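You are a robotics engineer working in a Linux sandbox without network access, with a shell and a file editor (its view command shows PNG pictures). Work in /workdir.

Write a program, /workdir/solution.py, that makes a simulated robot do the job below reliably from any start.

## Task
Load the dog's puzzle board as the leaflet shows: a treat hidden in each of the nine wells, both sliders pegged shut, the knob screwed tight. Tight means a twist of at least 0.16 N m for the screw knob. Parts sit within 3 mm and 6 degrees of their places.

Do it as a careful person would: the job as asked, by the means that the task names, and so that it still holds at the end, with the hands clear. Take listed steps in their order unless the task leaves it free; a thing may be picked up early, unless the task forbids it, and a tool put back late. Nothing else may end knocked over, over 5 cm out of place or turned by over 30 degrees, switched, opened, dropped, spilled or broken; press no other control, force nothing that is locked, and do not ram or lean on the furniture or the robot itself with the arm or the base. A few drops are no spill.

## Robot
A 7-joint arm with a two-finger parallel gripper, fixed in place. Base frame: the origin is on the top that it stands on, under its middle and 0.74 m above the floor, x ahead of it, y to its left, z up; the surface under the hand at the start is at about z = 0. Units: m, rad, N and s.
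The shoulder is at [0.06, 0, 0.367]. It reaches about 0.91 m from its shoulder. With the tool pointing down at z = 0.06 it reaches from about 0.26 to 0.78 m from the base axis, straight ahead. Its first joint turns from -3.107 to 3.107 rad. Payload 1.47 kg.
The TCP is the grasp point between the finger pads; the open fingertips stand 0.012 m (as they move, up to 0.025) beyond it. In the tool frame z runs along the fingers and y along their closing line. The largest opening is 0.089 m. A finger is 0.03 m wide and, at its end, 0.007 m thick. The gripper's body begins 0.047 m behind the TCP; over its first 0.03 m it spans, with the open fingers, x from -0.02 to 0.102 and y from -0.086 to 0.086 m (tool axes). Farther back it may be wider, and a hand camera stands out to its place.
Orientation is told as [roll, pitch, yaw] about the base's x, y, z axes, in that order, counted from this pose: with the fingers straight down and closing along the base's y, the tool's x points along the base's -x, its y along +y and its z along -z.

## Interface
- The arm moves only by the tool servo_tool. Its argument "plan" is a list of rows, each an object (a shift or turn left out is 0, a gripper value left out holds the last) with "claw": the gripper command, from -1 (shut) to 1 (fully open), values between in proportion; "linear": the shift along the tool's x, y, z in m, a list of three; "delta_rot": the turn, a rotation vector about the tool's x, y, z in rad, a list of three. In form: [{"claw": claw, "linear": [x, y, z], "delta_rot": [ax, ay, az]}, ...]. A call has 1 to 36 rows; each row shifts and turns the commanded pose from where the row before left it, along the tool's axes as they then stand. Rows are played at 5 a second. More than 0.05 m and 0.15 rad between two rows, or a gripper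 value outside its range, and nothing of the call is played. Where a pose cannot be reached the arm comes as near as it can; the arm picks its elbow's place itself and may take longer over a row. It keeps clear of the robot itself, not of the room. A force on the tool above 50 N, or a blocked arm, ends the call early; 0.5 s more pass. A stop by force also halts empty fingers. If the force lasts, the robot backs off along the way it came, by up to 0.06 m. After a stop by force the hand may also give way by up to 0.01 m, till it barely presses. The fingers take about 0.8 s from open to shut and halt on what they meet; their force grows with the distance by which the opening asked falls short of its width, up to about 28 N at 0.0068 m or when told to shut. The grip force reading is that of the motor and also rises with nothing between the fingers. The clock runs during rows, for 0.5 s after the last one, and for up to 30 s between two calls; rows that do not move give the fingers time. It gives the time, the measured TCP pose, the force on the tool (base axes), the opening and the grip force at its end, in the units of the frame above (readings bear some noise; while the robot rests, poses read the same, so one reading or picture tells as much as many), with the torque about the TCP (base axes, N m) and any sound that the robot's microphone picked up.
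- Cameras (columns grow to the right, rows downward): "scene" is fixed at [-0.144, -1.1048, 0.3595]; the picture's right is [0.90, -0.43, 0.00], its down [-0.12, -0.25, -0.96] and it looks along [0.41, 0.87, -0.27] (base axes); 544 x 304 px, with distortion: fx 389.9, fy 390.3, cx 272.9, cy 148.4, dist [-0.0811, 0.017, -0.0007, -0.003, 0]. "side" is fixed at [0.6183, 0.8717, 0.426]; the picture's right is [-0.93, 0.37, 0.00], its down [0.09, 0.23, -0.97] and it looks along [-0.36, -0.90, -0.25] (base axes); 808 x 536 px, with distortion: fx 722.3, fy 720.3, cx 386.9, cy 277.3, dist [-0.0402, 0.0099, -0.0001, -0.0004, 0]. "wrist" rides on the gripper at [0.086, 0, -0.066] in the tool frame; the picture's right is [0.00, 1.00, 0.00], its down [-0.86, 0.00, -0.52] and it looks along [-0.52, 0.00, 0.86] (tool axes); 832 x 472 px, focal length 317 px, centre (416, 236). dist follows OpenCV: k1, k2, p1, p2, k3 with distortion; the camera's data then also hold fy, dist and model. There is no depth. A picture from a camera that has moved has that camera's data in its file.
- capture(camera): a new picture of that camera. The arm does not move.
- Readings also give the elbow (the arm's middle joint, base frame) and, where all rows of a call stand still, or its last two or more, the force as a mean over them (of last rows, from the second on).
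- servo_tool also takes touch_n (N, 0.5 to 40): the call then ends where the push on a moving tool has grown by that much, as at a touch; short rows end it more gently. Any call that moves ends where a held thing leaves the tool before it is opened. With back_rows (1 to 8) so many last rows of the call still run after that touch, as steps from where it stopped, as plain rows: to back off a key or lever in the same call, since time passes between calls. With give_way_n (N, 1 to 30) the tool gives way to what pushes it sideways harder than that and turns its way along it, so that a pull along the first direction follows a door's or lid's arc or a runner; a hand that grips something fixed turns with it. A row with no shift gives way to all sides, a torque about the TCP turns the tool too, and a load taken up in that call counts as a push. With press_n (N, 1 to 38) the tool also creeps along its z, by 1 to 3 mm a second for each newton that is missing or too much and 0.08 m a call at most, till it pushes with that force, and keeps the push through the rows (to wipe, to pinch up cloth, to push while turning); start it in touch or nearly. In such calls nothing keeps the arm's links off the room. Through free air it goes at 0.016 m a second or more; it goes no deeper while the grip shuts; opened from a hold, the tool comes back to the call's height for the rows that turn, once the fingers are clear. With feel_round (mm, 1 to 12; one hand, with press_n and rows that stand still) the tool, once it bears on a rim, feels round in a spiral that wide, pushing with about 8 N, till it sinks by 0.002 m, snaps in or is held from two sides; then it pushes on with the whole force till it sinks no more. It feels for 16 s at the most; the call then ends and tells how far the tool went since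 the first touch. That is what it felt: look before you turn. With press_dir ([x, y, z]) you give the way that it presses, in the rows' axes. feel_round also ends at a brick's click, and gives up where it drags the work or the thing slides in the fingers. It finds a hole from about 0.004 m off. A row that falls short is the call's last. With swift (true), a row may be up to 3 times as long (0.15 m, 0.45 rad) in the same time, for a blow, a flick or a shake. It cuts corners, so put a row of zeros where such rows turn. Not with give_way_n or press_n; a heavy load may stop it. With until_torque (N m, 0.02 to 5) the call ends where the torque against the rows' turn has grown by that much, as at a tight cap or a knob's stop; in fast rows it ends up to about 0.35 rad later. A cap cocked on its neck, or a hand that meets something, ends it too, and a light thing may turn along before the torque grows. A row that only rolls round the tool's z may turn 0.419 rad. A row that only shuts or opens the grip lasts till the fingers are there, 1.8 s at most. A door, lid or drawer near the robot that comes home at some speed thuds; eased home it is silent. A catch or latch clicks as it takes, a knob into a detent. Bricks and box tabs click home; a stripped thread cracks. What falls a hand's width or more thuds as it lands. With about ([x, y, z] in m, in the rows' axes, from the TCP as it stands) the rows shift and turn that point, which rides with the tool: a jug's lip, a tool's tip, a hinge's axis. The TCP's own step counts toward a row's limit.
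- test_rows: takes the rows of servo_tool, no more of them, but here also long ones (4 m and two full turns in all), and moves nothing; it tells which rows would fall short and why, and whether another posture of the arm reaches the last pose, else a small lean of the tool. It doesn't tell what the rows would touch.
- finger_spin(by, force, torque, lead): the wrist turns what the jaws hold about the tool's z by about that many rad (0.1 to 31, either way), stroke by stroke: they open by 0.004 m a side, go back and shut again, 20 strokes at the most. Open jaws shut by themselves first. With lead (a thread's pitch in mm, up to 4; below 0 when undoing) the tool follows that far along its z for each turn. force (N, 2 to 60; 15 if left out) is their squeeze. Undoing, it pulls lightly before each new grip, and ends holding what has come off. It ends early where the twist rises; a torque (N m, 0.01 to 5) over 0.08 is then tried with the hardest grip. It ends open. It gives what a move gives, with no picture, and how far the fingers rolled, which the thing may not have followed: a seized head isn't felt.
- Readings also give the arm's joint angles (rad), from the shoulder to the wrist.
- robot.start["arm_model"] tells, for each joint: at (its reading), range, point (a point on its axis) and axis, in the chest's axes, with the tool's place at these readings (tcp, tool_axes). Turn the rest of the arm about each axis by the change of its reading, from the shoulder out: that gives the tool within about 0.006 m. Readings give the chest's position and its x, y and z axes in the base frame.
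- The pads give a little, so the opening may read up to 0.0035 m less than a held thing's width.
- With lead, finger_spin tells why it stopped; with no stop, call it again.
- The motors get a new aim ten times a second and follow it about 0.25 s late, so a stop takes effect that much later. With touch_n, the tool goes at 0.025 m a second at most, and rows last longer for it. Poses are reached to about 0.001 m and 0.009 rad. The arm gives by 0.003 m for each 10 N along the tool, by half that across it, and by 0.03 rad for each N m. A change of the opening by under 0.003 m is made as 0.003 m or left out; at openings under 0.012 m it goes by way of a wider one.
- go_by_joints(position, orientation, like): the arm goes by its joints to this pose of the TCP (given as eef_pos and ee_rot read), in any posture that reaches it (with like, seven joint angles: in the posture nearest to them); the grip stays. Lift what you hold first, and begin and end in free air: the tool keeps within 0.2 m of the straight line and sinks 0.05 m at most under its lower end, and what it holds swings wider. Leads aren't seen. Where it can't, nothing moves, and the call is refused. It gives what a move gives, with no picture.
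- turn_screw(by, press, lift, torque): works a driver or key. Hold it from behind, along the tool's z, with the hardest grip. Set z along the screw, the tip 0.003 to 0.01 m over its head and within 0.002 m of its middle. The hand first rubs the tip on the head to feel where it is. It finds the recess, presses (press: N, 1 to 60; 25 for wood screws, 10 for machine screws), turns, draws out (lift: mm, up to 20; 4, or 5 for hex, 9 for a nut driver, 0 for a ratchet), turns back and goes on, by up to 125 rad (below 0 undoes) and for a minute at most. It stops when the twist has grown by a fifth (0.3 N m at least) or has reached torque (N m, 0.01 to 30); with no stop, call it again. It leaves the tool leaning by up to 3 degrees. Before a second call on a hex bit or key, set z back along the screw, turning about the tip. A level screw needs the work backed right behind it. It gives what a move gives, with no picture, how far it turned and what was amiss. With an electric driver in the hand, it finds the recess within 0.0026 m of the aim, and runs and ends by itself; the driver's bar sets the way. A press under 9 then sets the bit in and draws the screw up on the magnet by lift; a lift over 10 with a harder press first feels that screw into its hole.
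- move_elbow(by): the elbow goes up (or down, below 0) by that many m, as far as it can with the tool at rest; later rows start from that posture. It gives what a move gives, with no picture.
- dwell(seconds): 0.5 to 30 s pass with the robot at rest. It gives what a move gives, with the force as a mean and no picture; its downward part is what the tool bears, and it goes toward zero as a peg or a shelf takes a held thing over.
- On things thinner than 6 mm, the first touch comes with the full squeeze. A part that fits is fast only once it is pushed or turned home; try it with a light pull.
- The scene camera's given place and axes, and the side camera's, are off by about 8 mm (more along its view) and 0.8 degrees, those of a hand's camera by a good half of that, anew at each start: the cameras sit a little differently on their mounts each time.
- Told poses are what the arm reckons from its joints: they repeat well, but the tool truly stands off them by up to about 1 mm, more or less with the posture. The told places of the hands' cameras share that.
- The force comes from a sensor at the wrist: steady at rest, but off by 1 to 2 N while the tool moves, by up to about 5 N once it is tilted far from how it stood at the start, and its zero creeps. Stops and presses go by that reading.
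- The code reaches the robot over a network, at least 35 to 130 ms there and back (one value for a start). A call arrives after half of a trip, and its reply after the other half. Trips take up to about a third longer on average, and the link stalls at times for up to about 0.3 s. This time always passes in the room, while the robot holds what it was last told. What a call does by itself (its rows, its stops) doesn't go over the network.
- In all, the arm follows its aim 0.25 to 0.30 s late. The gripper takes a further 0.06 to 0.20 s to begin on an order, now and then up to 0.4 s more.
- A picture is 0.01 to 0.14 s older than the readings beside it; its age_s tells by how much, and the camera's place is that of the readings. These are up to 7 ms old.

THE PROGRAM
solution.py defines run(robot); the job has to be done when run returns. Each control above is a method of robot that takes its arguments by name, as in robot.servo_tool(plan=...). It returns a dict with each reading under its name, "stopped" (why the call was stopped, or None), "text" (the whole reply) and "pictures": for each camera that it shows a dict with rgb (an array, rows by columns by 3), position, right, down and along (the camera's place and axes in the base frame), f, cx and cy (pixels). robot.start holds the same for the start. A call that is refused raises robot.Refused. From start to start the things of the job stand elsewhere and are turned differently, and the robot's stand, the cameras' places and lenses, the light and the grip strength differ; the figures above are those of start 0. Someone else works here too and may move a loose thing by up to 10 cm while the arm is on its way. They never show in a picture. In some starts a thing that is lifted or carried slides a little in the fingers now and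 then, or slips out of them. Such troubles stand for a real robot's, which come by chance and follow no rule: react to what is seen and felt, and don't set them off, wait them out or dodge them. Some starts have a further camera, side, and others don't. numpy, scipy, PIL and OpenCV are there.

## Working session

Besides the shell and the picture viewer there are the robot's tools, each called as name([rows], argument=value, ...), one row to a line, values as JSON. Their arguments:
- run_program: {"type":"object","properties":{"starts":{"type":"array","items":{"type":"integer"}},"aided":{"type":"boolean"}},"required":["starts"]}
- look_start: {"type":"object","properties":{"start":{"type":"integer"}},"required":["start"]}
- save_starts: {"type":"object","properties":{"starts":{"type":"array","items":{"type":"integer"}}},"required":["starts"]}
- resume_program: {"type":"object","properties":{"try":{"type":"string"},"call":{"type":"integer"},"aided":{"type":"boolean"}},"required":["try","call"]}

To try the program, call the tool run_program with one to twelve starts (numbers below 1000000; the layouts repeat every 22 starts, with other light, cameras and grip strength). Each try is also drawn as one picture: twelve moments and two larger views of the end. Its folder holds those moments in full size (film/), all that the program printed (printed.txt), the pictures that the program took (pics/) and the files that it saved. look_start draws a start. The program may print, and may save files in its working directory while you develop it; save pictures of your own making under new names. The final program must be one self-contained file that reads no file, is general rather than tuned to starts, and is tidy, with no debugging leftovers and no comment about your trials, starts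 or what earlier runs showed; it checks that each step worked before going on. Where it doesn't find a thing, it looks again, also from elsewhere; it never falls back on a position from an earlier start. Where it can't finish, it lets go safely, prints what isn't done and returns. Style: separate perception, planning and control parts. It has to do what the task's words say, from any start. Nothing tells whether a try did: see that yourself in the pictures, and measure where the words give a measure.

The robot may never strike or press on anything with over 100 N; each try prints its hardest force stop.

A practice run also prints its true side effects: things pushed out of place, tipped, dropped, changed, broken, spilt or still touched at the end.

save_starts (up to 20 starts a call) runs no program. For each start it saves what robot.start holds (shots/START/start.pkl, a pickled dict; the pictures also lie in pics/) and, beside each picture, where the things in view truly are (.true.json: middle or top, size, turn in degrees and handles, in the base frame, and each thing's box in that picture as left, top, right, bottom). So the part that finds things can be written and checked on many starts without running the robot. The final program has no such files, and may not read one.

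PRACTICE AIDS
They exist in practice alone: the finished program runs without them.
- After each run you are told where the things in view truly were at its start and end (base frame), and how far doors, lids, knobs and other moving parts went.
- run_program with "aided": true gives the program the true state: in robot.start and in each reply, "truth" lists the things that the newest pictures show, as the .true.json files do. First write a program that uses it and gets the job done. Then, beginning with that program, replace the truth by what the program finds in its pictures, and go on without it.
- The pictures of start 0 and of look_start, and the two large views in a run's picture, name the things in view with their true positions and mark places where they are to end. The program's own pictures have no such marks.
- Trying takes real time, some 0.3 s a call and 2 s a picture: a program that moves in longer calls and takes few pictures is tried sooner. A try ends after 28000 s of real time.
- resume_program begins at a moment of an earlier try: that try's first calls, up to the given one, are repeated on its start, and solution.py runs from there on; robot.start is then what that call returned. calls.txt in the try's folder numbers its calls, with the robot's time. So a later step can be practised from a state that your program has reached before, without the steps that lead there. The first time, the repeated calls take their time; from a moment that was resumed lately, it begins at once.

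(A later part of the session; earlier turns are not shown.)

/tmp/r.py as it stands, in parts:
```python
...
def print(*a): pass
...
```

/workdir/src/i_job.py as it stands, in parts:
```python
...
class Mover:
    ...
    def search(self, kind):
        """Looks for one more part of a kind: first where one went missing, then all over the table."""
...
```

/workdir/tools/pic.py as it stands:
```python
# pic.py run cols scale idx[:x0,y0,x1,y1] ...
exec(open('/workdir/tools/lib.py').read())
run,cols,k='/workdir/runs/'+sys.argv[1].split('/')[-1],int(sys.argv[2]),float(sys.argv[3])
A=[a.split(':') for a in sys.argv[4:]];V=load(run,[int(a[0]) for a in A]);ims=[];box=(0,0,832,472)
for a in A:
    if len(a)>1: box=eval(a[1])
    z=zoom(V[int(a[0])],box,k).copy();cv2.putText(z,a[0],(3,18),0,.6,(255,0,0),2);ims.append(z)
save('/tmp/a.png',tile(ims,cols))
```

```bash
cd /workdir; ls runs/019_start6; grep -E "thread|stroke" runs/019_start11/log.txt | cut -c1-230; grep -E "thread|stroke" runs/019_start6/log.txt | cut -c1-230 | sed -n '1,4p;22,40p';  grep -E "thread|stroke" runs/019_start15/log.txt | cut -c1-230 | sed -n '1,3p;22,40p'
```

```text
calls.txt
film
film.png
log.txt
pics
printed.txt
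solution.py
states.pkl
trace.txt
views.pkl
[457 p55]   thread [ 1.3  0.9 -0.5] [0.1 0.  0. ] stopped in row 4: the force on the tool changed by as much as was aske
[469 p56]   stroke [-0.073 -0.054 -0.284] [ 1.127  1.546 -0.584] 1.576 [3.6 3.3 0. ] [0.08, -0.06, -0.01] [-0.354, 0.033, -0.363, 3.002, 0.14, 0.108, 0.712] None
[474 p56]   stroke [-0.173  0.046  0.216] [0.827 1.146 0.016] 1.573 [0.1 2.2 2.9] [0.0, 0.01, 0.01] [-0.372, 0.03, -0.351, 3.002, 0.124, 0.113, 0.721] None
[480 p56]   stroke [ 0.027 -0.154  0.016] [ 0.727  0.746 -0.184] 1.567 [-0.3  4.7 10.1] [0.11, 0.0, -0.02] [-0.351, 0.033, -0.374, 3.002, 0.126, 0.108, 0.71] None
[486 p56]   stroke [ 0.627 -0.054 -0.384] [ 0.727  0.046 -0.584] 1.569 [-0.9 -0.6  0.8] [0.0, 0.02, 0.02] [-0.337, 0.037, -0.384, 2.998, 0.145, 0.112, 0.702] None
[490 p56]   stroke [ 0.127  0.046 -0.184] [ 1.127  0.546 -0.684] 1.565 [3.9 3.3 0.1] [0.02, -0.06, -0.01] [-0.319, 0.035, -0.403, 2.998, 0.133, 0.115, 0.709] None
[496 p56]   stroke [0.427 0.046 0.416] [0.827 0.446 0.016] 1.569 [0.5 3.  5.8] [0.1, 0.23, 0.04] [-0.321, 0.031, -0.403, 3.005, 0.115, 0.103, 0.73] None
[501 p56]   stroke [ 0.127 -0.254  0.016] [ 0.227  0.546 -0.284] 1.572 [ 5.3  3.5 -0.1] [0.04, -0.09, -0.01] [-0.328, 0.031, -0.4, 3.002, 0.112, 0.11, 0.731] None
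[505 p56]   stroke [-0.673 -0.254 -0.484] [ 0.627  1.046 -0.884] 1.569 [2.1 4.2 3.7] [0.08, 0.0, -0.01] [-0.323, 0.035, -0.398, 3.002, 0.134, 0.11, 0.707] None
[511 p56]   stroke [ 1.127 -0.054 -0.284] [ 0.427 -0.154 -0.384] 1.574 [-1.4 -1.9  1.5] [-0.01, -0.03, -0.02] [-0.297, 0.037, -0.426, 2.998, 0.138, 0.112, 0.709] None
[516 p56]   stroke [-0.273  0.246 -0.584] [ 0.327  0.646 -0.984] 1.569 [-0.9  3.6  8. ] [-0.05, 0.17, 0.03] [-0.286, 0.037, -0.429, 3.002, 0.145, 0.108, 0.709] None
[520 p56]   stroke [-0.173  0.446  0.316] [0.127 0.746 0.016] 1.574 [ 2.4  1.5 -0.1] [0.01, -0.04, 0.04] [-0.286, 0.03, -0.436, 3.005, 0.134, 0.106, 0.71] None
[524 p56]   stroke [-0.273  0.246  0.316] [ 0.027  0.446 -0.284] 1.562 [0.1 1.7 1. ] [-0.05, -0.04, 0.0] [-0.281, 0.031, -0.438, 3.002, 0.152, 0.115, 0.689] None
[530 p56]   stroke [ 0.027  0.146 -0.284] [-0.473  0.246 -0.484] 1.558 [-1.4  1.3  5.4] [0.04, 0.08, -0.02] [-0.267, 0.035, -0.447, 3.005, 0.173, 0.101, 0.663] stopped in row 30: the force on the tool changed b
[536 p56]   stroke [0.227 0.446 0.616] [0.127 0.146 0.616] 0.349 [ 1.8  0.4 -0.3] [-0.01, -0.05, -0.02] [-0.405, 0.026, -0.33, 3.005, 0.11, 0.11, -0.499] stopped in row 8: the force on the tool changed by
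[540 p56]   stroke [-0.173  0.346  0.416] [-0.673 -0.154 -0.584] 1.574 [ 0.9  0.3 -0.3] [-0.02, -0.01, 0.01] [-0.258, 0.035, -0.459, 3.0, 0.175, 0.113, 0.677] None
[546 p56]   stroke [-0.373  0.746 -0.184] [-0.573  0.046 -0.484] 1.565 [-1.2 -4.2 -0.4] [-0.09, 0.02, 0.03] [-0.276, 0.033, -0.456, 3.005, 0.096, 0.106, 0.744] None
[550 p56]   stroke [ 0.027  0.446 -0.684] [-0.573 -0.354 -1.284] 1.571 [-5.   1.7  2.8] [-0.01, 0.07, 0.04] [-0.278, 0.042, -0.44, 2.995, 0.171, 0.119, 0.679] None
[556 p56]   stroke [ 0.727  0.646 -0.084] [-0.673 -0.854 -0.384] 1.471 [ 0.4  0.6 -0.3] [0.01, -0.04, -0.02] [-0.291, 0.033, -0.44, 3.002, 0.113, 0.11, 0.62] stopped in row 30: the force on the tool changed b
[560 p56]   stroke [-0.273  0.546 -0.884] [-0.973 -0.154 -1.284] 1.485 [-3.7  1.4  5.6] [0.01, 0.12, 0.0] [-0.267, 0.04, -0.445, 3.0, 0.19, 0.108, 0.579] stopped in row 30: the force on the tool changed b
[566 p56]   stroke [0.027 0.746 0.216] [-0.973 -0.354 -0.484] 1.379 [-0.6  1.8  5. ] [0.0, 0.04, -0.01] [-0.29, 0.033, -0.433, 3.009, 0.154, 0.098, 0.508] stopped in row 28: the force on the tool changed b
[570 p56]   stroke [ 0.127  0.946 -0.284] [-0.473 -0.154 -0.684] 1.191 [-1.4 -1.9 -0.2] [-0.04, -0.02, 0.01] [-0.307, 0.035, -0.421, 3.002, 0.124, 0.108, 0.333] stopped in row 24: the force on the tool changed b
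[574 p56]   stroke [-0.373  0.646 -0.084] [-0.673  0.246 -0.284] 1.025 [-0.4  1.2  3.1] [-0.01, 0.03, -0.02] [-0.325, 0.033, -0.403, 3.004, 0.127, 0.108, 0.171] stopped in row 21: the force on the tool changed b
[578 p56]   stroke [-0.773  0.746 -1.084] [-0.773  0.646 -1.184] 0.611 [-1.9  1.8  2.8] [-0.01, 0.1, 0.01] [-0.36, 0.037, -0.365, 3.004, 0.141, 0.106, -0.257] stopped in row 13: the force on the tool changed b
[582 p56]   stroke [ 0.027  0.746 -0.084] [-0.673 -0.154 -0.284] 1.108 [-0.6  0.9  2.8] [0.04, 0.03, -0.01] [-0.309, 0.031, -0.422, 3.004, 0.101, 0.11, 0.271] stopped in row 23: the force on the tool changed b
[586 p56]   stroke [-0.273  0.746 -0.984] [-0.273 -0.054 -1.084] 1.108 [-0.9  0.5  2.9] [0.06, 0.04, 0.0] [-0.295, 0.038, -0.429, 3.002, 0.126, 0.108, 0.258] stopped in row 23: the force on the tool changed b
[590 p56]   stroke [-0.473  0.746 -0.484] [-1.273 -0.154 -0.984] 1.396 [ 1.3  0.7 -0.4] [0.04, -0.04, -0.02] [-0.265, 0.037, -0.456, 3.0, 0.152, 0.113, 0.517] stopped in row 28: the force on the tool changed b
[596 p56]   stroke [-0.473  1.246 -0.184] [-0.373  1.046 -0.284] 0.123 [-0.9  1.7  3.7] [0.02, 0.03, -0.13] [-0.396, 0.03, -0.328, 3.004, 0.145, 0.112, -0.747] stopped in row 3: the torque grew by the amount as
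[600 p56]   stroke [-0.373  1.146  0.616] [-0.373  1.146  0.616] 0.048 [-2.7  2.   7.1] [0.03, 0.1, 0.02] [-0.401, 0.024, -0.33, 3.005, 0.113, 0.117, -0.805] stopped in row 7: the torque grew by the amount as
[468 p52]   thread [-0.2  0.6 -0.2] [ 0.  -0.1  0.1] stopped in row 6: the force on the tool changed by as much as was aske
[480 p53]   stroke [ 0.296  0.649 -0.799] [ 0.296  0.649 -1.099] 1.57 [-0.4  0.7  2.7] [-0.2, 0.02, 0.0] [1.023, 0.019, -0.293, 3.026, 0.052, 0.098, 0.639] None
[486 p53]   stroke [ 0.496  0.449 -0.099] [ 0.096  0.749 -0.399] 1.569 [-0.4  3.  -0.7] [-0.2, 0.03, 0.03] [0.935, 0.012, -0.206, 3.028, 0.065, 0.101, 0.625] None
[490 p53]   stroke [ 0.196  0.049 -0.599] [-0.204  0.749 -0.599] 1.573 [-2.9  4.7  1.9] [-0.16, 0.0, -0.01] [0.864, 0.016, -0.145, 3.028, 0.021, 0.099, 0.658] None
[582 p53]   stroke [0.596 0.449 1.101] [0.696 0.449 1.001] 0.301 [-1.6  2.1  6.5] [-0.18, 0.24, -0.04] [0.361, 0.007, 0.339, 3.03, -0.033, 0.103, -0.581] stopped in row 8: the force on the tool changed by
[586 p53]   stroke [ 0.696  0.349 -0.299] [ 0.596 -0.051 -0.599] 1.566 [-0.5  1.9  0. ] [-0.23, -0.02, 0.0] [0.419, 0.014, 0.269, 3.032, -0.073, 0.093, 0.717] None
[590 p53]   stroke [ 0.096 -0.051 -0.599] [ 0.596 -0.151 -0.899] 1.571 [ 1.5  0.2 -0.2] [-0.25, -0.11, 0.0] [0.415, 0.016, 0.283, 3.03, -0.031, 0.096, 0.686] None
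[594 p53]   stroke [0.096 0.249 0.701] [ 0.496 -0.051  0.301] 1.57 [ 2.   1.3 -0.1] [-0.24, -0.16, 0.0] [0.382, 0.009, 0.314, 3.028, -0.042, 0.106, 0.7] None
[598 p53]   stroke [0.196 0.149 0.601] [0.096 0.149 0.601] 0.084 [-2.4  1.9  4.4] [-0.18, 0.15, -0.02] [0.318, 0.009, 0.382, 3.032, -0.037, 0.099, -0.785] stopped in row 4: the force on the tool changed by
[604 p53]   stroke [0.196 0.249 0.301] [0.296 0.349 0.301] 0.092 [-0.9  1.1  4.3] [-0.22, -0.02, -0.01] [0.314, 0.007, 0.387, 3.032, -0.028, 0.101, -0.791] stopped in row 4: the force on the tool changed by
[608 p53]   stroke [0.196 0.349 0.201] [ 0.396 -0.051 -0.099] 1.566 [-2.9  2.6  4. ] [-0.22, 0.03, -0.02] [0.363, 0.009, 0.33, 3.033, -0.058, 0.094, 0.703] None
[612 p53]   stroke [ 0.096 -0.051 -0.299] [ 0.296 -0.151 -0.499] 1.112 [-2.   1.1  4. ] [-0.22, -0.03, -0.05] [0.347, 0.014, 0.349, 3.032, -0.035, 0.091, 0.232] stopped in row 22: the torque grew by the amount a
[618 p53]   stroke [-0.004  0.649  0.201] [-0.104  0.549  0.101] -0.002 [-2.1  1.8  3.2] [-0.28, 0.19, -0.04] [0.272, 0.012, 0.408, 3.032, -0.127, 0.094, -0.808] stopped in row 1: the force on the tool changed by
[622 p53]   stroke [ 0.096  0.149 -0.099] [ 0.096  0.149 -0.099] 0.022 [-2.1  3.3  4.5] [-0.27, 0.08, -0.22] [0.272, 0.014, 0.433, 3.026, 0.002, 0.106, -0.89] stopped in row 2: the torque grew by the amount as
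[626 p53]   stroke [-0.104 -0.051 -0.499] [-0.004  0.049 -0.499] 0.011 [-2.7 -0.9  6.2] [-0.21, -0.03, 0.02] [0.274, 0.014, 0.419, 3.028, -0.065, 0.103, -0.843] stopped in row 4: the torque grew by the amount as
[692 p98]   thread [ 0.4  0.4 -0.4] [0. 0. 0.] stopped in row 4: the force on the tool changed by as much as was aske
[705 p99]   stroke [ 0.079 -0.397  0.728] [0.379 0.503 0.428] 1.567 [0.  0.2 1.6] [-0.04, 0.0, 0.02] [0.068, 0.133, -0.494, 2.859, 0.398, 0.176, 0.585] None
[709 p99]   stroke [ 0.279 -0.197 -0.472] [ 0.579  0.103 -0.772] 1.571 [0.1 0.3 0.3] [-0.03, 0.03, 0.01] [0.058, 0.14, -0.485, 2.854, 0.379, 0.18, 0.606] None
[798 p99]   stroke [-0.221  0.003  0.128] [ 0.379  0.803 -0.072] 1.571 [1.3 3.3 1.1] [-0.01, 0.14, 0.03] [-0.002, 0.131, -0.442, 2.857, 0.302, 0.182, 0.667] None
[804 p99]   stroke [ 0.479 -0.197  0.128] [ 0.479  0.103 -0.172] 1.568 [ 2.3 -2.7 -0.3] [-0.03, 0.02, 0.03] [0.045, 0.134, -0.475, 2.859, 0.375, 0.175, 0.602] None
[808 p99]   stroke [-0.021 -0.097 -0.672] [ 0.279  0.203 -0.872] 1.411 [0.6 1.  0.3] [-0.03, 0.02, -0.09] [0.012, 0.136, -0.447, 2.859, 0.337, 0.173, 0.48] stopped in row 28: the torque grew by the amount a
[812 p99]   stroke [ 0.479 -0.197  0.028] [ 0.479 -0.197  0.028] 0.012 [ 0.1  0.4 -0.4] [-0.03, 0.02, 0.0] [-0.283, 0.115, -0.204, 2.868, 0.157, 0.162, -0.796] stopped in row 4: the torque grew by the amount as
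```

View /workdir/runs/019_start15/film.png

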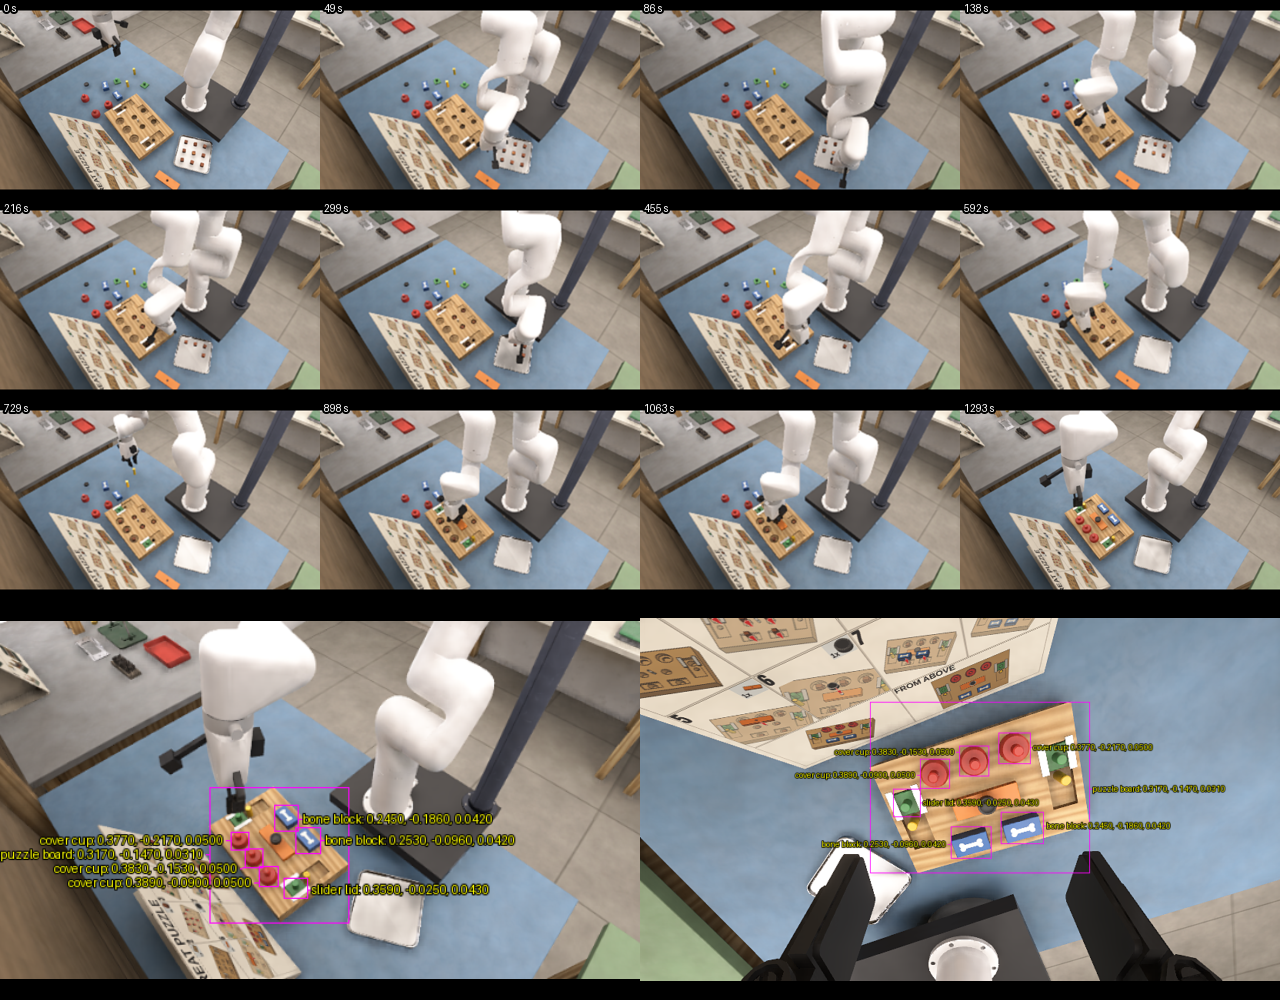

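```bash
cd /workdir && for s in 6 11 15; do grep stroke runs/019_start$s/log.txt | python3 -c "
import sys,re
a=[float(re.search(r'\] \[[^]]*\] (-?[0-9.]+) \[',l)[1]) for l in sys.stdin];print(len(a),sum(a)+1.571)"; done; cat tools/truth.py; sed -n '/^\[2[56][0-9] /,/^\[53[0-9] /p' runs/019_start15/log.txt | cut -c1-170
```

```text
31 37.814
28 37.972
24 37.53
import pickle,sys
L=pickle.load(open(sys.argv[1]+'/views.pkl','rb'))
for i in map(int,sys.argv[3:]):
    t=L[i]['truth'] or []
    print(i,'; '.join(f"{x['name']} {x.get('centre')} y{x.get('yaw')} t{x.get('tilt')} z{x.get('foot_top_z')}" for x in t if any(k in x['name'] for k in sys.argv[2].split(','))))
[252 p25]   gripped 0.0147 27.8 [ 1.07  -0.01  -0.146]
[269 p26]    held treat 0.58 [-0.335 -0.037  0.086] [ 0.135 -0.008  0.43 ]
[272 p26] Setback: the treat slipped out of the fingers.
[272 p26] fill ('treat under a cup', -0.064)
[276 p27]    well 0.0 0.0
[276 p27]    well 0.0 0.0
[276 p27]    well 0.0 0.0
[285 p30]    stray treat [ 0.346 -0.181  0.037] tilt 6 [0.99 0.68 1.67]
[285 p30] fill ('treat under a cup', -0.064)
[288 p31]   take [ 0.346 -0.181  0.037] off 0.0 0 swivel/lean 1.27 -0.1 [-0.492, 0.082, -0.042, 2.693, -0.227, 0.405, -1.038]
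[291 p31]   gripped 0.0147 28.0 [ 0.427 -0.045  0.238]
[298 p32]    held treat 1.0 [-0.39  -0.171  0.318] [ 0.     0.005 -0.012]
[300 p32]   set down [-0.02  -0.41   0.001] 0 lean 0.0 1.1321517604446356
[303 p32] fill ('treat under a cup', -0.064)
[312 p33]   take [0.211 0.195 0.004] off 4.0 38 swivel/lean 0.18 -0.15 [0.836, 0.054, 0.08, 2.882, -0.093, 0.353, -0.094]
[312 p33] Setback: the treat lies otherwise than it seemed.
[312 p33] fill ('treat under a cup', -0.064)
[315 p34]   take [0.21  0.195 0.004] off 0.9 1 swivel/lean -0.47 -0.3 [0.773, 0.122, 0.066, 2.772, 0.225, 0.538, 0.199]
[318 p34]   gripped 0.0147 28.5 [-0.522  0.554 -0.499]
[324 p35]    held treat 0.72 [ 0.083 -0.021  0.211] [-0.017 -0.116  0.37 ]
[327 p36]    held treat 0.68 [-0.47   0.04  -0.028] [-0.001  0.211 -0.67 ]
[330 p37]    held treat 0.6 [ 0.307 -0.026  0.16 ] [-0.011 -0.162  0.515]
[333 p38]    held treat 0.92 [-0.502  0.042  0.123] [-0.014  0.236 -0.751]
[336 p39]    held treat 0.62 [ 0.225 -0.009  0.182] [-0.014 -0.065  0.207]
[339 p40]    held treat 0.85 [-0.449  0.021  0.071] [-0.009  0.139 -0.441]
[342 p41]    held treat 0.73 [ 0.146 -0.011  0.18 ] [-0.015 -0.085  0.269]
[345 p42]    held treat 0.81 [-0.335 -0.17   0.015] [-0.002  0.024 -0.076]
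[348 p43]    held treat 0.73 [ 0.152 -0.01   0.168] [-0.014 -0.085  0.27 ]
[351 p44]    held treat 0.92 [-0.368 -0.129  0.128] [-0.013  0.085 -0.269]
[351 p44] Setback: the treat under a cup won't come over its place.
[351 p44] fill ('treat under a cup', -0.064)
[354 p45]    held treat 0.54 [1.822 0.017 0.393] [-0.024  0.079 -0.25 ]
[358 p46]    held treat 0.88 [-0.637 -0.196  0.105] [-0.011 -0.158  0.499]
[361 p47]    held treat 0.54 [0.384 0.162 0.089] [-0.006 -0.151  0.48 ]
[364 p48]    held treat 0.64 [-0.499 -0.181 -0.007] [-0.001 -0.012  0.037]
[367 p49]    held treat 0.58 [ 0.406 -0.018  0.116] [-0.007 -0.094  0.299]
[370 p50]    held treat 0.88 [-0.587 -0.044  0.076] [-0.009  0.07  -0.219]
[373 p51]    held treat 0.56 [ 0.295 -0.018  0.154] [-0.011 -0.105  0.331]
[376 p52]    held treat 0.8 [-0.408 -0.005 -0.052] [ 0.002  0.147 -0.462]
[379 p53]    held treat 0.62 [0.325 0.003 0.122] [-0.009  0.02  -0.063]
[382 p54]    held treat 0.88 [-0.427  0.007  0.036] [-0.005  0.061 -0.192]
[382 p54] Setback: the treat under a cup won't come over its place.
[382 p54] fill ('treat under a cup', -0.064)
[387 p55]    held treat 0.96 [-0.197 -0.099  0.292] [-0.025  0.069 -0.218]
[389 p55]   set down [ 0.34   0.28  -0.001] 0 lean -0.307 -1.0021313167756922
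[406 p56]   take [0.17  0.173 0.004] off 0.7 0 swivel/lean -0.61 -0.3 [0.785, 0.023, 0.127, 2.925, 0.332, 0.473, 0.222]
[409 p56]   gripped 0.0147 28.4 [ 0.185 -0.226 -0.068]
[427 p57]    held treat 0.72 [-0.066 -0.021  0.201] [0.016 0.093 0.297]
[430 p58]    held treat 0.92 [-0.555  0.048  0.132] [ 0.014 -0.217 -0.689]
[433 p59]    held treat 0.72 [ 0.155 -0.045  0.183] [0.014 0.238 0.756]
[436 p60]    held treat 0.92 [-0.404  0.037  0.048] [ 0.006 -0.189 -0.6  ]
[439 p61]    held treat 0.77 [ 0.097 -0.018  0.265] [0.021 0.102 0.325]
[442 p62]    held treat 0.88 [-0.378 -0.184  0.108] [ 0.01  -0.068 -0.216]
[445 p63]    held treat 0.73 [ 0.047 -0.181  0.203] [0.016 0.033 0.105]
[448 p64]    held treat 0.88 [-0.237 -0.075 -0.002] [ 0.001 -0.074 -0.235]
[451 p65]    held treat 0.72 [ 0.117 -0.007  0.115] [0.009 0.052 0.167]
[454 p66]    held treat 0.8 [-0.201 -0.034 -0.024] [-0.001 -0.111 -0.351]
[454 p66] Setback: the treat under a cup won't come over its place.
[454 p66] fill ('treat under a cup', -0.064)
[457 p67]    held treat 0.76 [ 0.107 -0.199  0.112] [0.008 0.071 0.223]
[461 p68]    held treat 0.88 [-0.178 -0.001 -0.019] [-0.001 -0.088 -0.279]
[464 p69]    held treat 0.65 [ 0.099 -0.006  0.043] [0.003 0.048 0.151]
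[467 p70]    held treat 0.88 [-0.131  0.038 -0.031] [-0.002 -0.087 -0.274]
[470 p71]    held treat 0.68 [ 0.034 -0.01   0.083] [0.007 0.078 0.246]
[473 p72]    held treat 0.76 [-0.086  0.047 -0.033] [-0.002 -0.035 -0.108]
[475 p72] Setback: the treat slipped out of the fingers.
[475 p72] fill ('treat under a cup', -0.064)
[478 p73]    well 1.67 0.0
[478 p73] fill ('treat under a cup', 0.0)
[483 p74]   take [ 0.342  0.28  -0.   ] off 2.9 17 swivel/lean -0.35 0.0 [0.696, 0.326, 0.08, 2.506, -0.079, 0.309, 0.408]
[483 p74] Setback: the treat lies otherwise than it seemed.
[483 p74] fill ('treat under a cup', 0.0)
[487 p75]   take [ 0.341  0.28  -0.   ] off 0.2 1 swivel/lean -0.04 -0.0 [0.862, 0.319, -0.068, 2.512, 0.073, 0.314, -0.012]
[490 p75]   gripped 0.0147 28.3 [ 0.01   0.166 -0.58 ]
[508 p76]    held treat 1.0 [-0.164  0.     0.326] [ 0.003  0.    -0.028]
[508 p76]   aim [ 0.316 -0.147 -0.   ] -95.19 swivel 0.09 [-0.323, 0.216, -0.103, 2.649, 0.086, 0.281, -0.152]
[510 p76]   down [0.022 0.714 0.492] False
[513 p77]    well 1.57 0.0
[513 p77] fill ('treat under a cup', 0.064)
[519 p78]   take [-0.019 -0.41  -0.   ] off 1.7 33 swivel/lean -0.62 -0.0 [-1.597, 0.367, -0.143, 2.435, 0.148, 0.349, 0.508]
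[519 p78] Setback: the treat lies otherwise than it seemed.
[519 p78] fill ('treat under a cup', 0.064)
[522 p79]   take [-0.02 -0.41 -0.  ] off 0.4 2 swivel/lean -0.04 0.0 [-1.707, 0.368, -0.047, 2.431, 0.045, 0.342, 0.012]
[525 p79]   gripped 0.0147 28.0 [-0.842  0.64   0.177]
[531 p80]    held treat 1.0 [-0.419 -0.16   0.296] [0.002 0.003 0.282]
```

```bash
cd /workdir && sed -n '/fill (.block., -0.045/,/fill (.cup/p' runs/019_start11/log.txt | cut -c1-150 | sed 's/the force on the tool changed by as much as was.*aske* /touch/'
```

```text
[604 p57] fill ('block', -0.045)
[607 p58]   take [ 0.282 -0.501  0.   ] off 1.4 0 swivel/lean 1.05 -0.3 [-0.89, 0.761, -0.199, 1.705, -0.138, 0.866, -0.855]
[610 p58]   gripped 0.0609 27.8 [-0.568  0.305  0.133]
[614 p59]    held block 0.91 [-0.253  0.007  0.161] [-0.108 -0.134  0.403]
[614 p59]   aim [ 0.242 -0.173  0.   ] -90.31 swivel 0.83 [-0.653, -0.124, -0.072, 3.056, -0.456, 0.48, -0.286]
[618 p59]   down [ 0.103 -0.043  0.606] stopped in row 7: touch[-0.1  0.   0.2]
[621 p60]    seat block [0.98 1.   0.96 0.21 0.19]
[621 p60] fill ('block', 0.045)
[624 p61]   take [ 0.286 -0.391 -0.   ] off 1.3 0 swivel/lean -0.49 -0.15 [-0.808, 0.501, -0.264, 2.162, 0.335, 0.654, 0.213]
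[627 p61]   gripped 0.0347 27.3 [ 0.697 -0.254  0.6  ]
[643 p62]    held block 0.9 [ 0.134  0.075 -0.024] [ 0.015  0.143 -0.093]
[643 p62]   aim [ 0.243 -0.172 -0.   ] -90.25 swivel -0.48 [-0.684, -0.007, -0.421, 2.911, 0.176, 0.377, 0.298]
[646 p62]   down [ 0.01  -0.503  4.213] stopped in row 5: touch[-0.3 -0.3  1. ]
[647 p62]   down [-0.49  -0.103  3.713] stopped in row 4: touch[ 0.  -0.6 -0.2]
[650 p62]   down [-0.019 -0.404 10.314] stopped in row 3: touch[ 0.4 -2.   0.3]
[651 p62]   down [-0.119 -0.904  4.314] stopped in row 11: touch[ 0.2 -3.1 -1. ]
[655 p62]   down [0.439 0.098 9.812] stopped in row 3: touch[-0.1 -0.1 -0.2]
[656 p62]   down [-0.061 -0.002  9.812] stopped in row 4: touch[-0.1  0.2  0.4]
[661 p62]   down [-0.24  -0.057 10.011] stopped in row 3: touch[ 0.3 -0.8  0.2]
[662 p62]   down [ 0.56  -0.457  3.011] stopped in row 12: touch[ 2.6 -1.1 -0.6]
[666 p62]   down [ 0.436 -1.05  10.215] stopped in row 3: touch[-0.4  1.   2.8]
[667 p62]   down [ 0.236 -0.75   9.815] stopped in row 4: touch[-0.5  0.2  0.3]
[672 p62]   down [0.989 0.344 2.71 ] stopped in row 7: touch[ 0.4 -0.1 -0.2]
[673 p62]   down [0.889 0.344 2.61 ] stopped in row 5: touch[0.6 0.  0.6]
[677 p62]   down [-0.245 -0.249  8.916] stopped in row 3: touch[-1.3 -2.2 -2.1]
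[678 p62]   down [-0.445 -0.249  2.716] stopped in row 10: touch[-1.6 -2.5  1.1]
[682 p62]   down [ 0.176 -0.104 10.215] stopped in row 3: touch[ 0.   0.  -0.5]
[683 p62]   down [ 0.076 -0.804 10.215] stopped in row 3: touch[-0.2 -0.3  0. ]
[687 p62]   down [ 0.283 -0.265 10.511] stopped in row 3: touch[ 1.7 -1.1  1. ]
[688 p62]   down [ 0.783 -0.765  9.211] stopped in row 6: touch[ 2.3 -0.4  1.1]
[693 p62]   down [-1.49  -0.512  9.608] stopped in row 3: touch[ 0.   0.  -0.4]
[694 p62]   down [-1.09  -1.012  9.508] stopped in row 3: touch[-0.1  0.2  0.5]
[697 p62]   down [-0.052 -0.055  9.208] stopped in row 3: touch[0.3 0.3 0.4]
[698 p62]   down [ 0.048 -0.055  9.208] stopped in row 4: touch[-0.2  0.   0.8]
[702 p62]   down [ 0.543 -0.202 10.31 ] stopped in row 2: touch[-0.1 -0.1  0. ]
[703 p62]   down [-0.657  0.198  8.71 ] stopped in row 6: touch[ 0.   0.1 -0.4]
[706 p62]   down [0.061 0.259 9.715] stopped in row 3: touch[-0.6 -0.3 -0.1]
[707 p62]   down [-0.539 -0.041  8.315] stopped in row 5: touch[-0.2  0.5 -0.1]
[710 p62]   down [-0.614 -0.394  8.818] stopped in row 3: touch[-0.2  0.1 -0.1]
[711 p62]   down [-1.014 -0.494  8.418] stopped in row 4: touch[-0.2  0.   0.5]
[714 p62]   down [-0.129  0.049  9.518] stopped in row 3: touch[-0.3 -0.3 -0.1]
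[715 p62]   down [-0.129 -0.051  9.218] stopped in row 4: touch[-0.2 -0.2  0.2]
[717 p62] Setback: the block didn't go in.
[718 p62] fill ('block', 0.045)
[721 p63]    held block 0.71 [ 0.574 -0.001  0.077] [-0.024  0.123  0.117]
[721 p63]   aim [ 0.243 -0.172  0.   ] -90.27 swivel -0.49 [-1.004, -0.005, -0.098, 2.909, 0.18, 0.384, 0.304]
[725 p63]   down [ 0.575 -0.758  7.968] stopped in row 4: touch[ 0.  -0.2 -0.7]
[726 p63]   down [-0.325 -0.058  0.968] None [-0.5  0.8  7.3]
[729 p64]    seat block [0.91 1.   0.99 0.35 0.22]
[729 p64] fill ('cup', -0.064)
```

```bash
cd /workdir && grep -n "def fit_held" -A32 src/e_parts.py; python3 tools/pic.py runs/019_start15 4 2.5 26:336,250,496,400 32:336,250,496,400 35:336,250,496,400 36:336,250,496,400 57:336,250,496,400 58:336,250,496,400 72:336,250,496,400 76:336,250,496,400; python3 tools/truth.py runs/019_start15 treat 35 36 57 58 | cut -c1-900
```

```text
74:def fit_held(view, kind, held):
75-    """A held part's pose in the tool's frame from where it was last, or None if it isn't seen there."""
76-    frame = view.tool @ shift(z=tip_reach(view.opening) - 0.006)
77-    pose, sights = view.tool @ held, [(view, view.fingers)]
78-    firm, agreement = fit_part(sights, kind, pose, frame, (0.001, 0.0006, 0.0004, 0.002, 0.004, 0.03), (6, 3, 2))
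79-    if agreement < 0.5 or norm((firm - pose)[:3, 3]) > 0.0022:
80-        slid, better = fit_part(sights, kind, pose, frame, (0.002, 0.0006, 0.005, 0.005, 0.1, 0.1), (20, 12, 6, 3, 2))
81-        print('   slid?', round(agreement, 2), round(better, 2))  #DBG
82-        if better > agreement - 0.05:
83-            firm, agreement = slid, better
84-    print('   held', kind.name, round(agreement, 2), view.tool[:3, :3].T @ (firm - pose)[:3, 3] * 1e3, np.degrees(rotvec(inverse(pose) @ firm)))  #DBG
85-    return inverse(view.tool) @ firm if agreement > 0.5 else None
86-
87-
88-def coverage(view, kind, pose, hidden):
89-    """How much of a part at this pose would be in sight, and how much of that has its colour."""
90-    stencil, low = view.stencil(kind.at(pose))
91-    shown = crop((~hidden).astype(np.uint8), low, stencil.shape[::-1]) & stencil
92-    coloured = grown(crop(colour_of(view, kind).astype(np.uint8), low, stencil.shape[::-1]), 1) & shown
93-    return shown.sum() / stencil.sum(), coloured.sum() / max(shown.sum(), 1)
94-
95-
96-def match_part(view, kind, evidence, pixel, floor):
97-    """The upright pose near a pixel whose silhouette gathers the most evidence."""
98-    def put(rest, pixel):
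99-        middle = apply(rest, (0, 0, kind.height / 2))
100-        return shift(*(view.on_plane(pixel, floor + middle[2]) - middle)) @ rest
101-
102-    def slide(rest, pixel, share):
103-        stencil, low = view.stencil(kind.at(put(rest, pixel)))
104-        size = np.array(stencil.shape[::-1])
105-        play = np.ceil(size * share).astype(int) + 2
106-        scores = cv2.matchTemplate(crop(evidence, low - play, size + 2 * play), stencil.astype(np.float32), cv2.TM_CCORR)
35 liver treat [0.171, 0.173, 0.012] y-71.0 t0 z[0.004, 0.02]; liver treat [-0.02, -0.411, 0.008] y79.0 t0 z[0.0, 0.016]; liver treat [0.245, -0.186, 0.018] y-142.0 t0 z[0.01, 0.026]; liver treat [0.39, -0.088, 0.061] y-125.0 t0 z[0.053, 0.069]; liver treat [0.253, -0.096, 0.018] y-109.0 t0 z[0.01, 0.026]; liver treat [0.31, -0.183, 0.026] y-123.0 t0 z[0.018, 0.034]; liver treat [0.338, -0.275, 0.016] y172.0 t0 z[0.008, 0.024]; liver treat [0.317, -0.111, 0.026] y-109.0 t0 z[0.018, 0.034]; liver treat [0.358, -0.025, 0.016] y-97.0 t0 z[0.008, 0.024]
36 liver treat [0.171, 0.173, 0.012] y-71.0 t0 z[0.004, 0.02]; liver treat [-0.02, -0.411, 0.008] y79.0 t0 z[0.0, 0.016]; liver treat [0.245, -0.186, 0.018] y-142.0 t0 z[0.01, 0.026]; liver treat [0.342, -0.173, 0.177] y-135.0 t29 z[0.166, 0.188]; liver treat [0.253, -0.096, 0.018] y-109.0 t0 z[0.01, 0.026]; liver treat [0.31, -0.183, 0.026] y-123.0 t0 z[0.018, 0.034]; liver treat [0.338, -0.275, 0.016] y172.0 t0 z[0.008, 0.024]; liver treat [0.317, -0.111, 0.026] y-109.0 t0 z[0.018, 0.034]; liver treat [0.358, -0.025, 0.016] y-97.0 t0 z[0.008, 0.024]
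57 liver treat [0.39, -0.089, 0.062] y-125.0 t0 z[0.053, 0.07]; liver treat [-0.02, -0.411, 0.008] y79.0 t0 z[0.0, 0.016]; liver treat [0.245, -0.186, 0.018] y-142.0 t0 z[0.01, 0.026]; liver treat [0.342, 0.28, 0.008] y-45.0 t0 z[0.0, 0.016]; liver treat [0.253, -0.096, 0.018] y-109.0 t0 z[0.01, 0.026]; liver treat [0.31, -0.183, 0.026] y-123.0 t0 z[0.018, 0.034]; liver treat [0.338, -0.275, 0.016] y172.0 t0 z[0.008, 0.024]; liver treat [0.317, -0.111, 0.026] y-109.0 t0 z[0.018, 0.034]; liver treat [0.358, -0.025, 0.016] y-97.0 t0 z[0.008, 0.024]
58 liver treat [0.343, -0.173, 0.177] y-135.0 t29 z[0.167, 0.188]; liver treat [-0.02, -0.411, 0.008] y79.0 t0 z[0.0, 0.016]; liver treat [0.245, -0.186, 0.018] y-142.0 t0 z[0.01, 0.026]; liver treat [0.342, 0.28, 0.008] y-45.0 t0 z[0.0, 0.016]; liver treat [0.253, -0.096, 0.018] y-109.0 t0 z[0.01, 0.026]; liver treat [0.31, -0.183, 0.026] y-123.0 t0 z[0.018, 0.034]; liver treat [0.338, -0.275, 0.016] y172.0 t0 z[0.008, 0.024]; liver treat [0.317, -0.111, 0.026] y-109.0 t0 z[0.018, 0.034]; liver treat [0.358, -0.025, 0.016] y-97.0 t0 z[0.008, 0.024]
```

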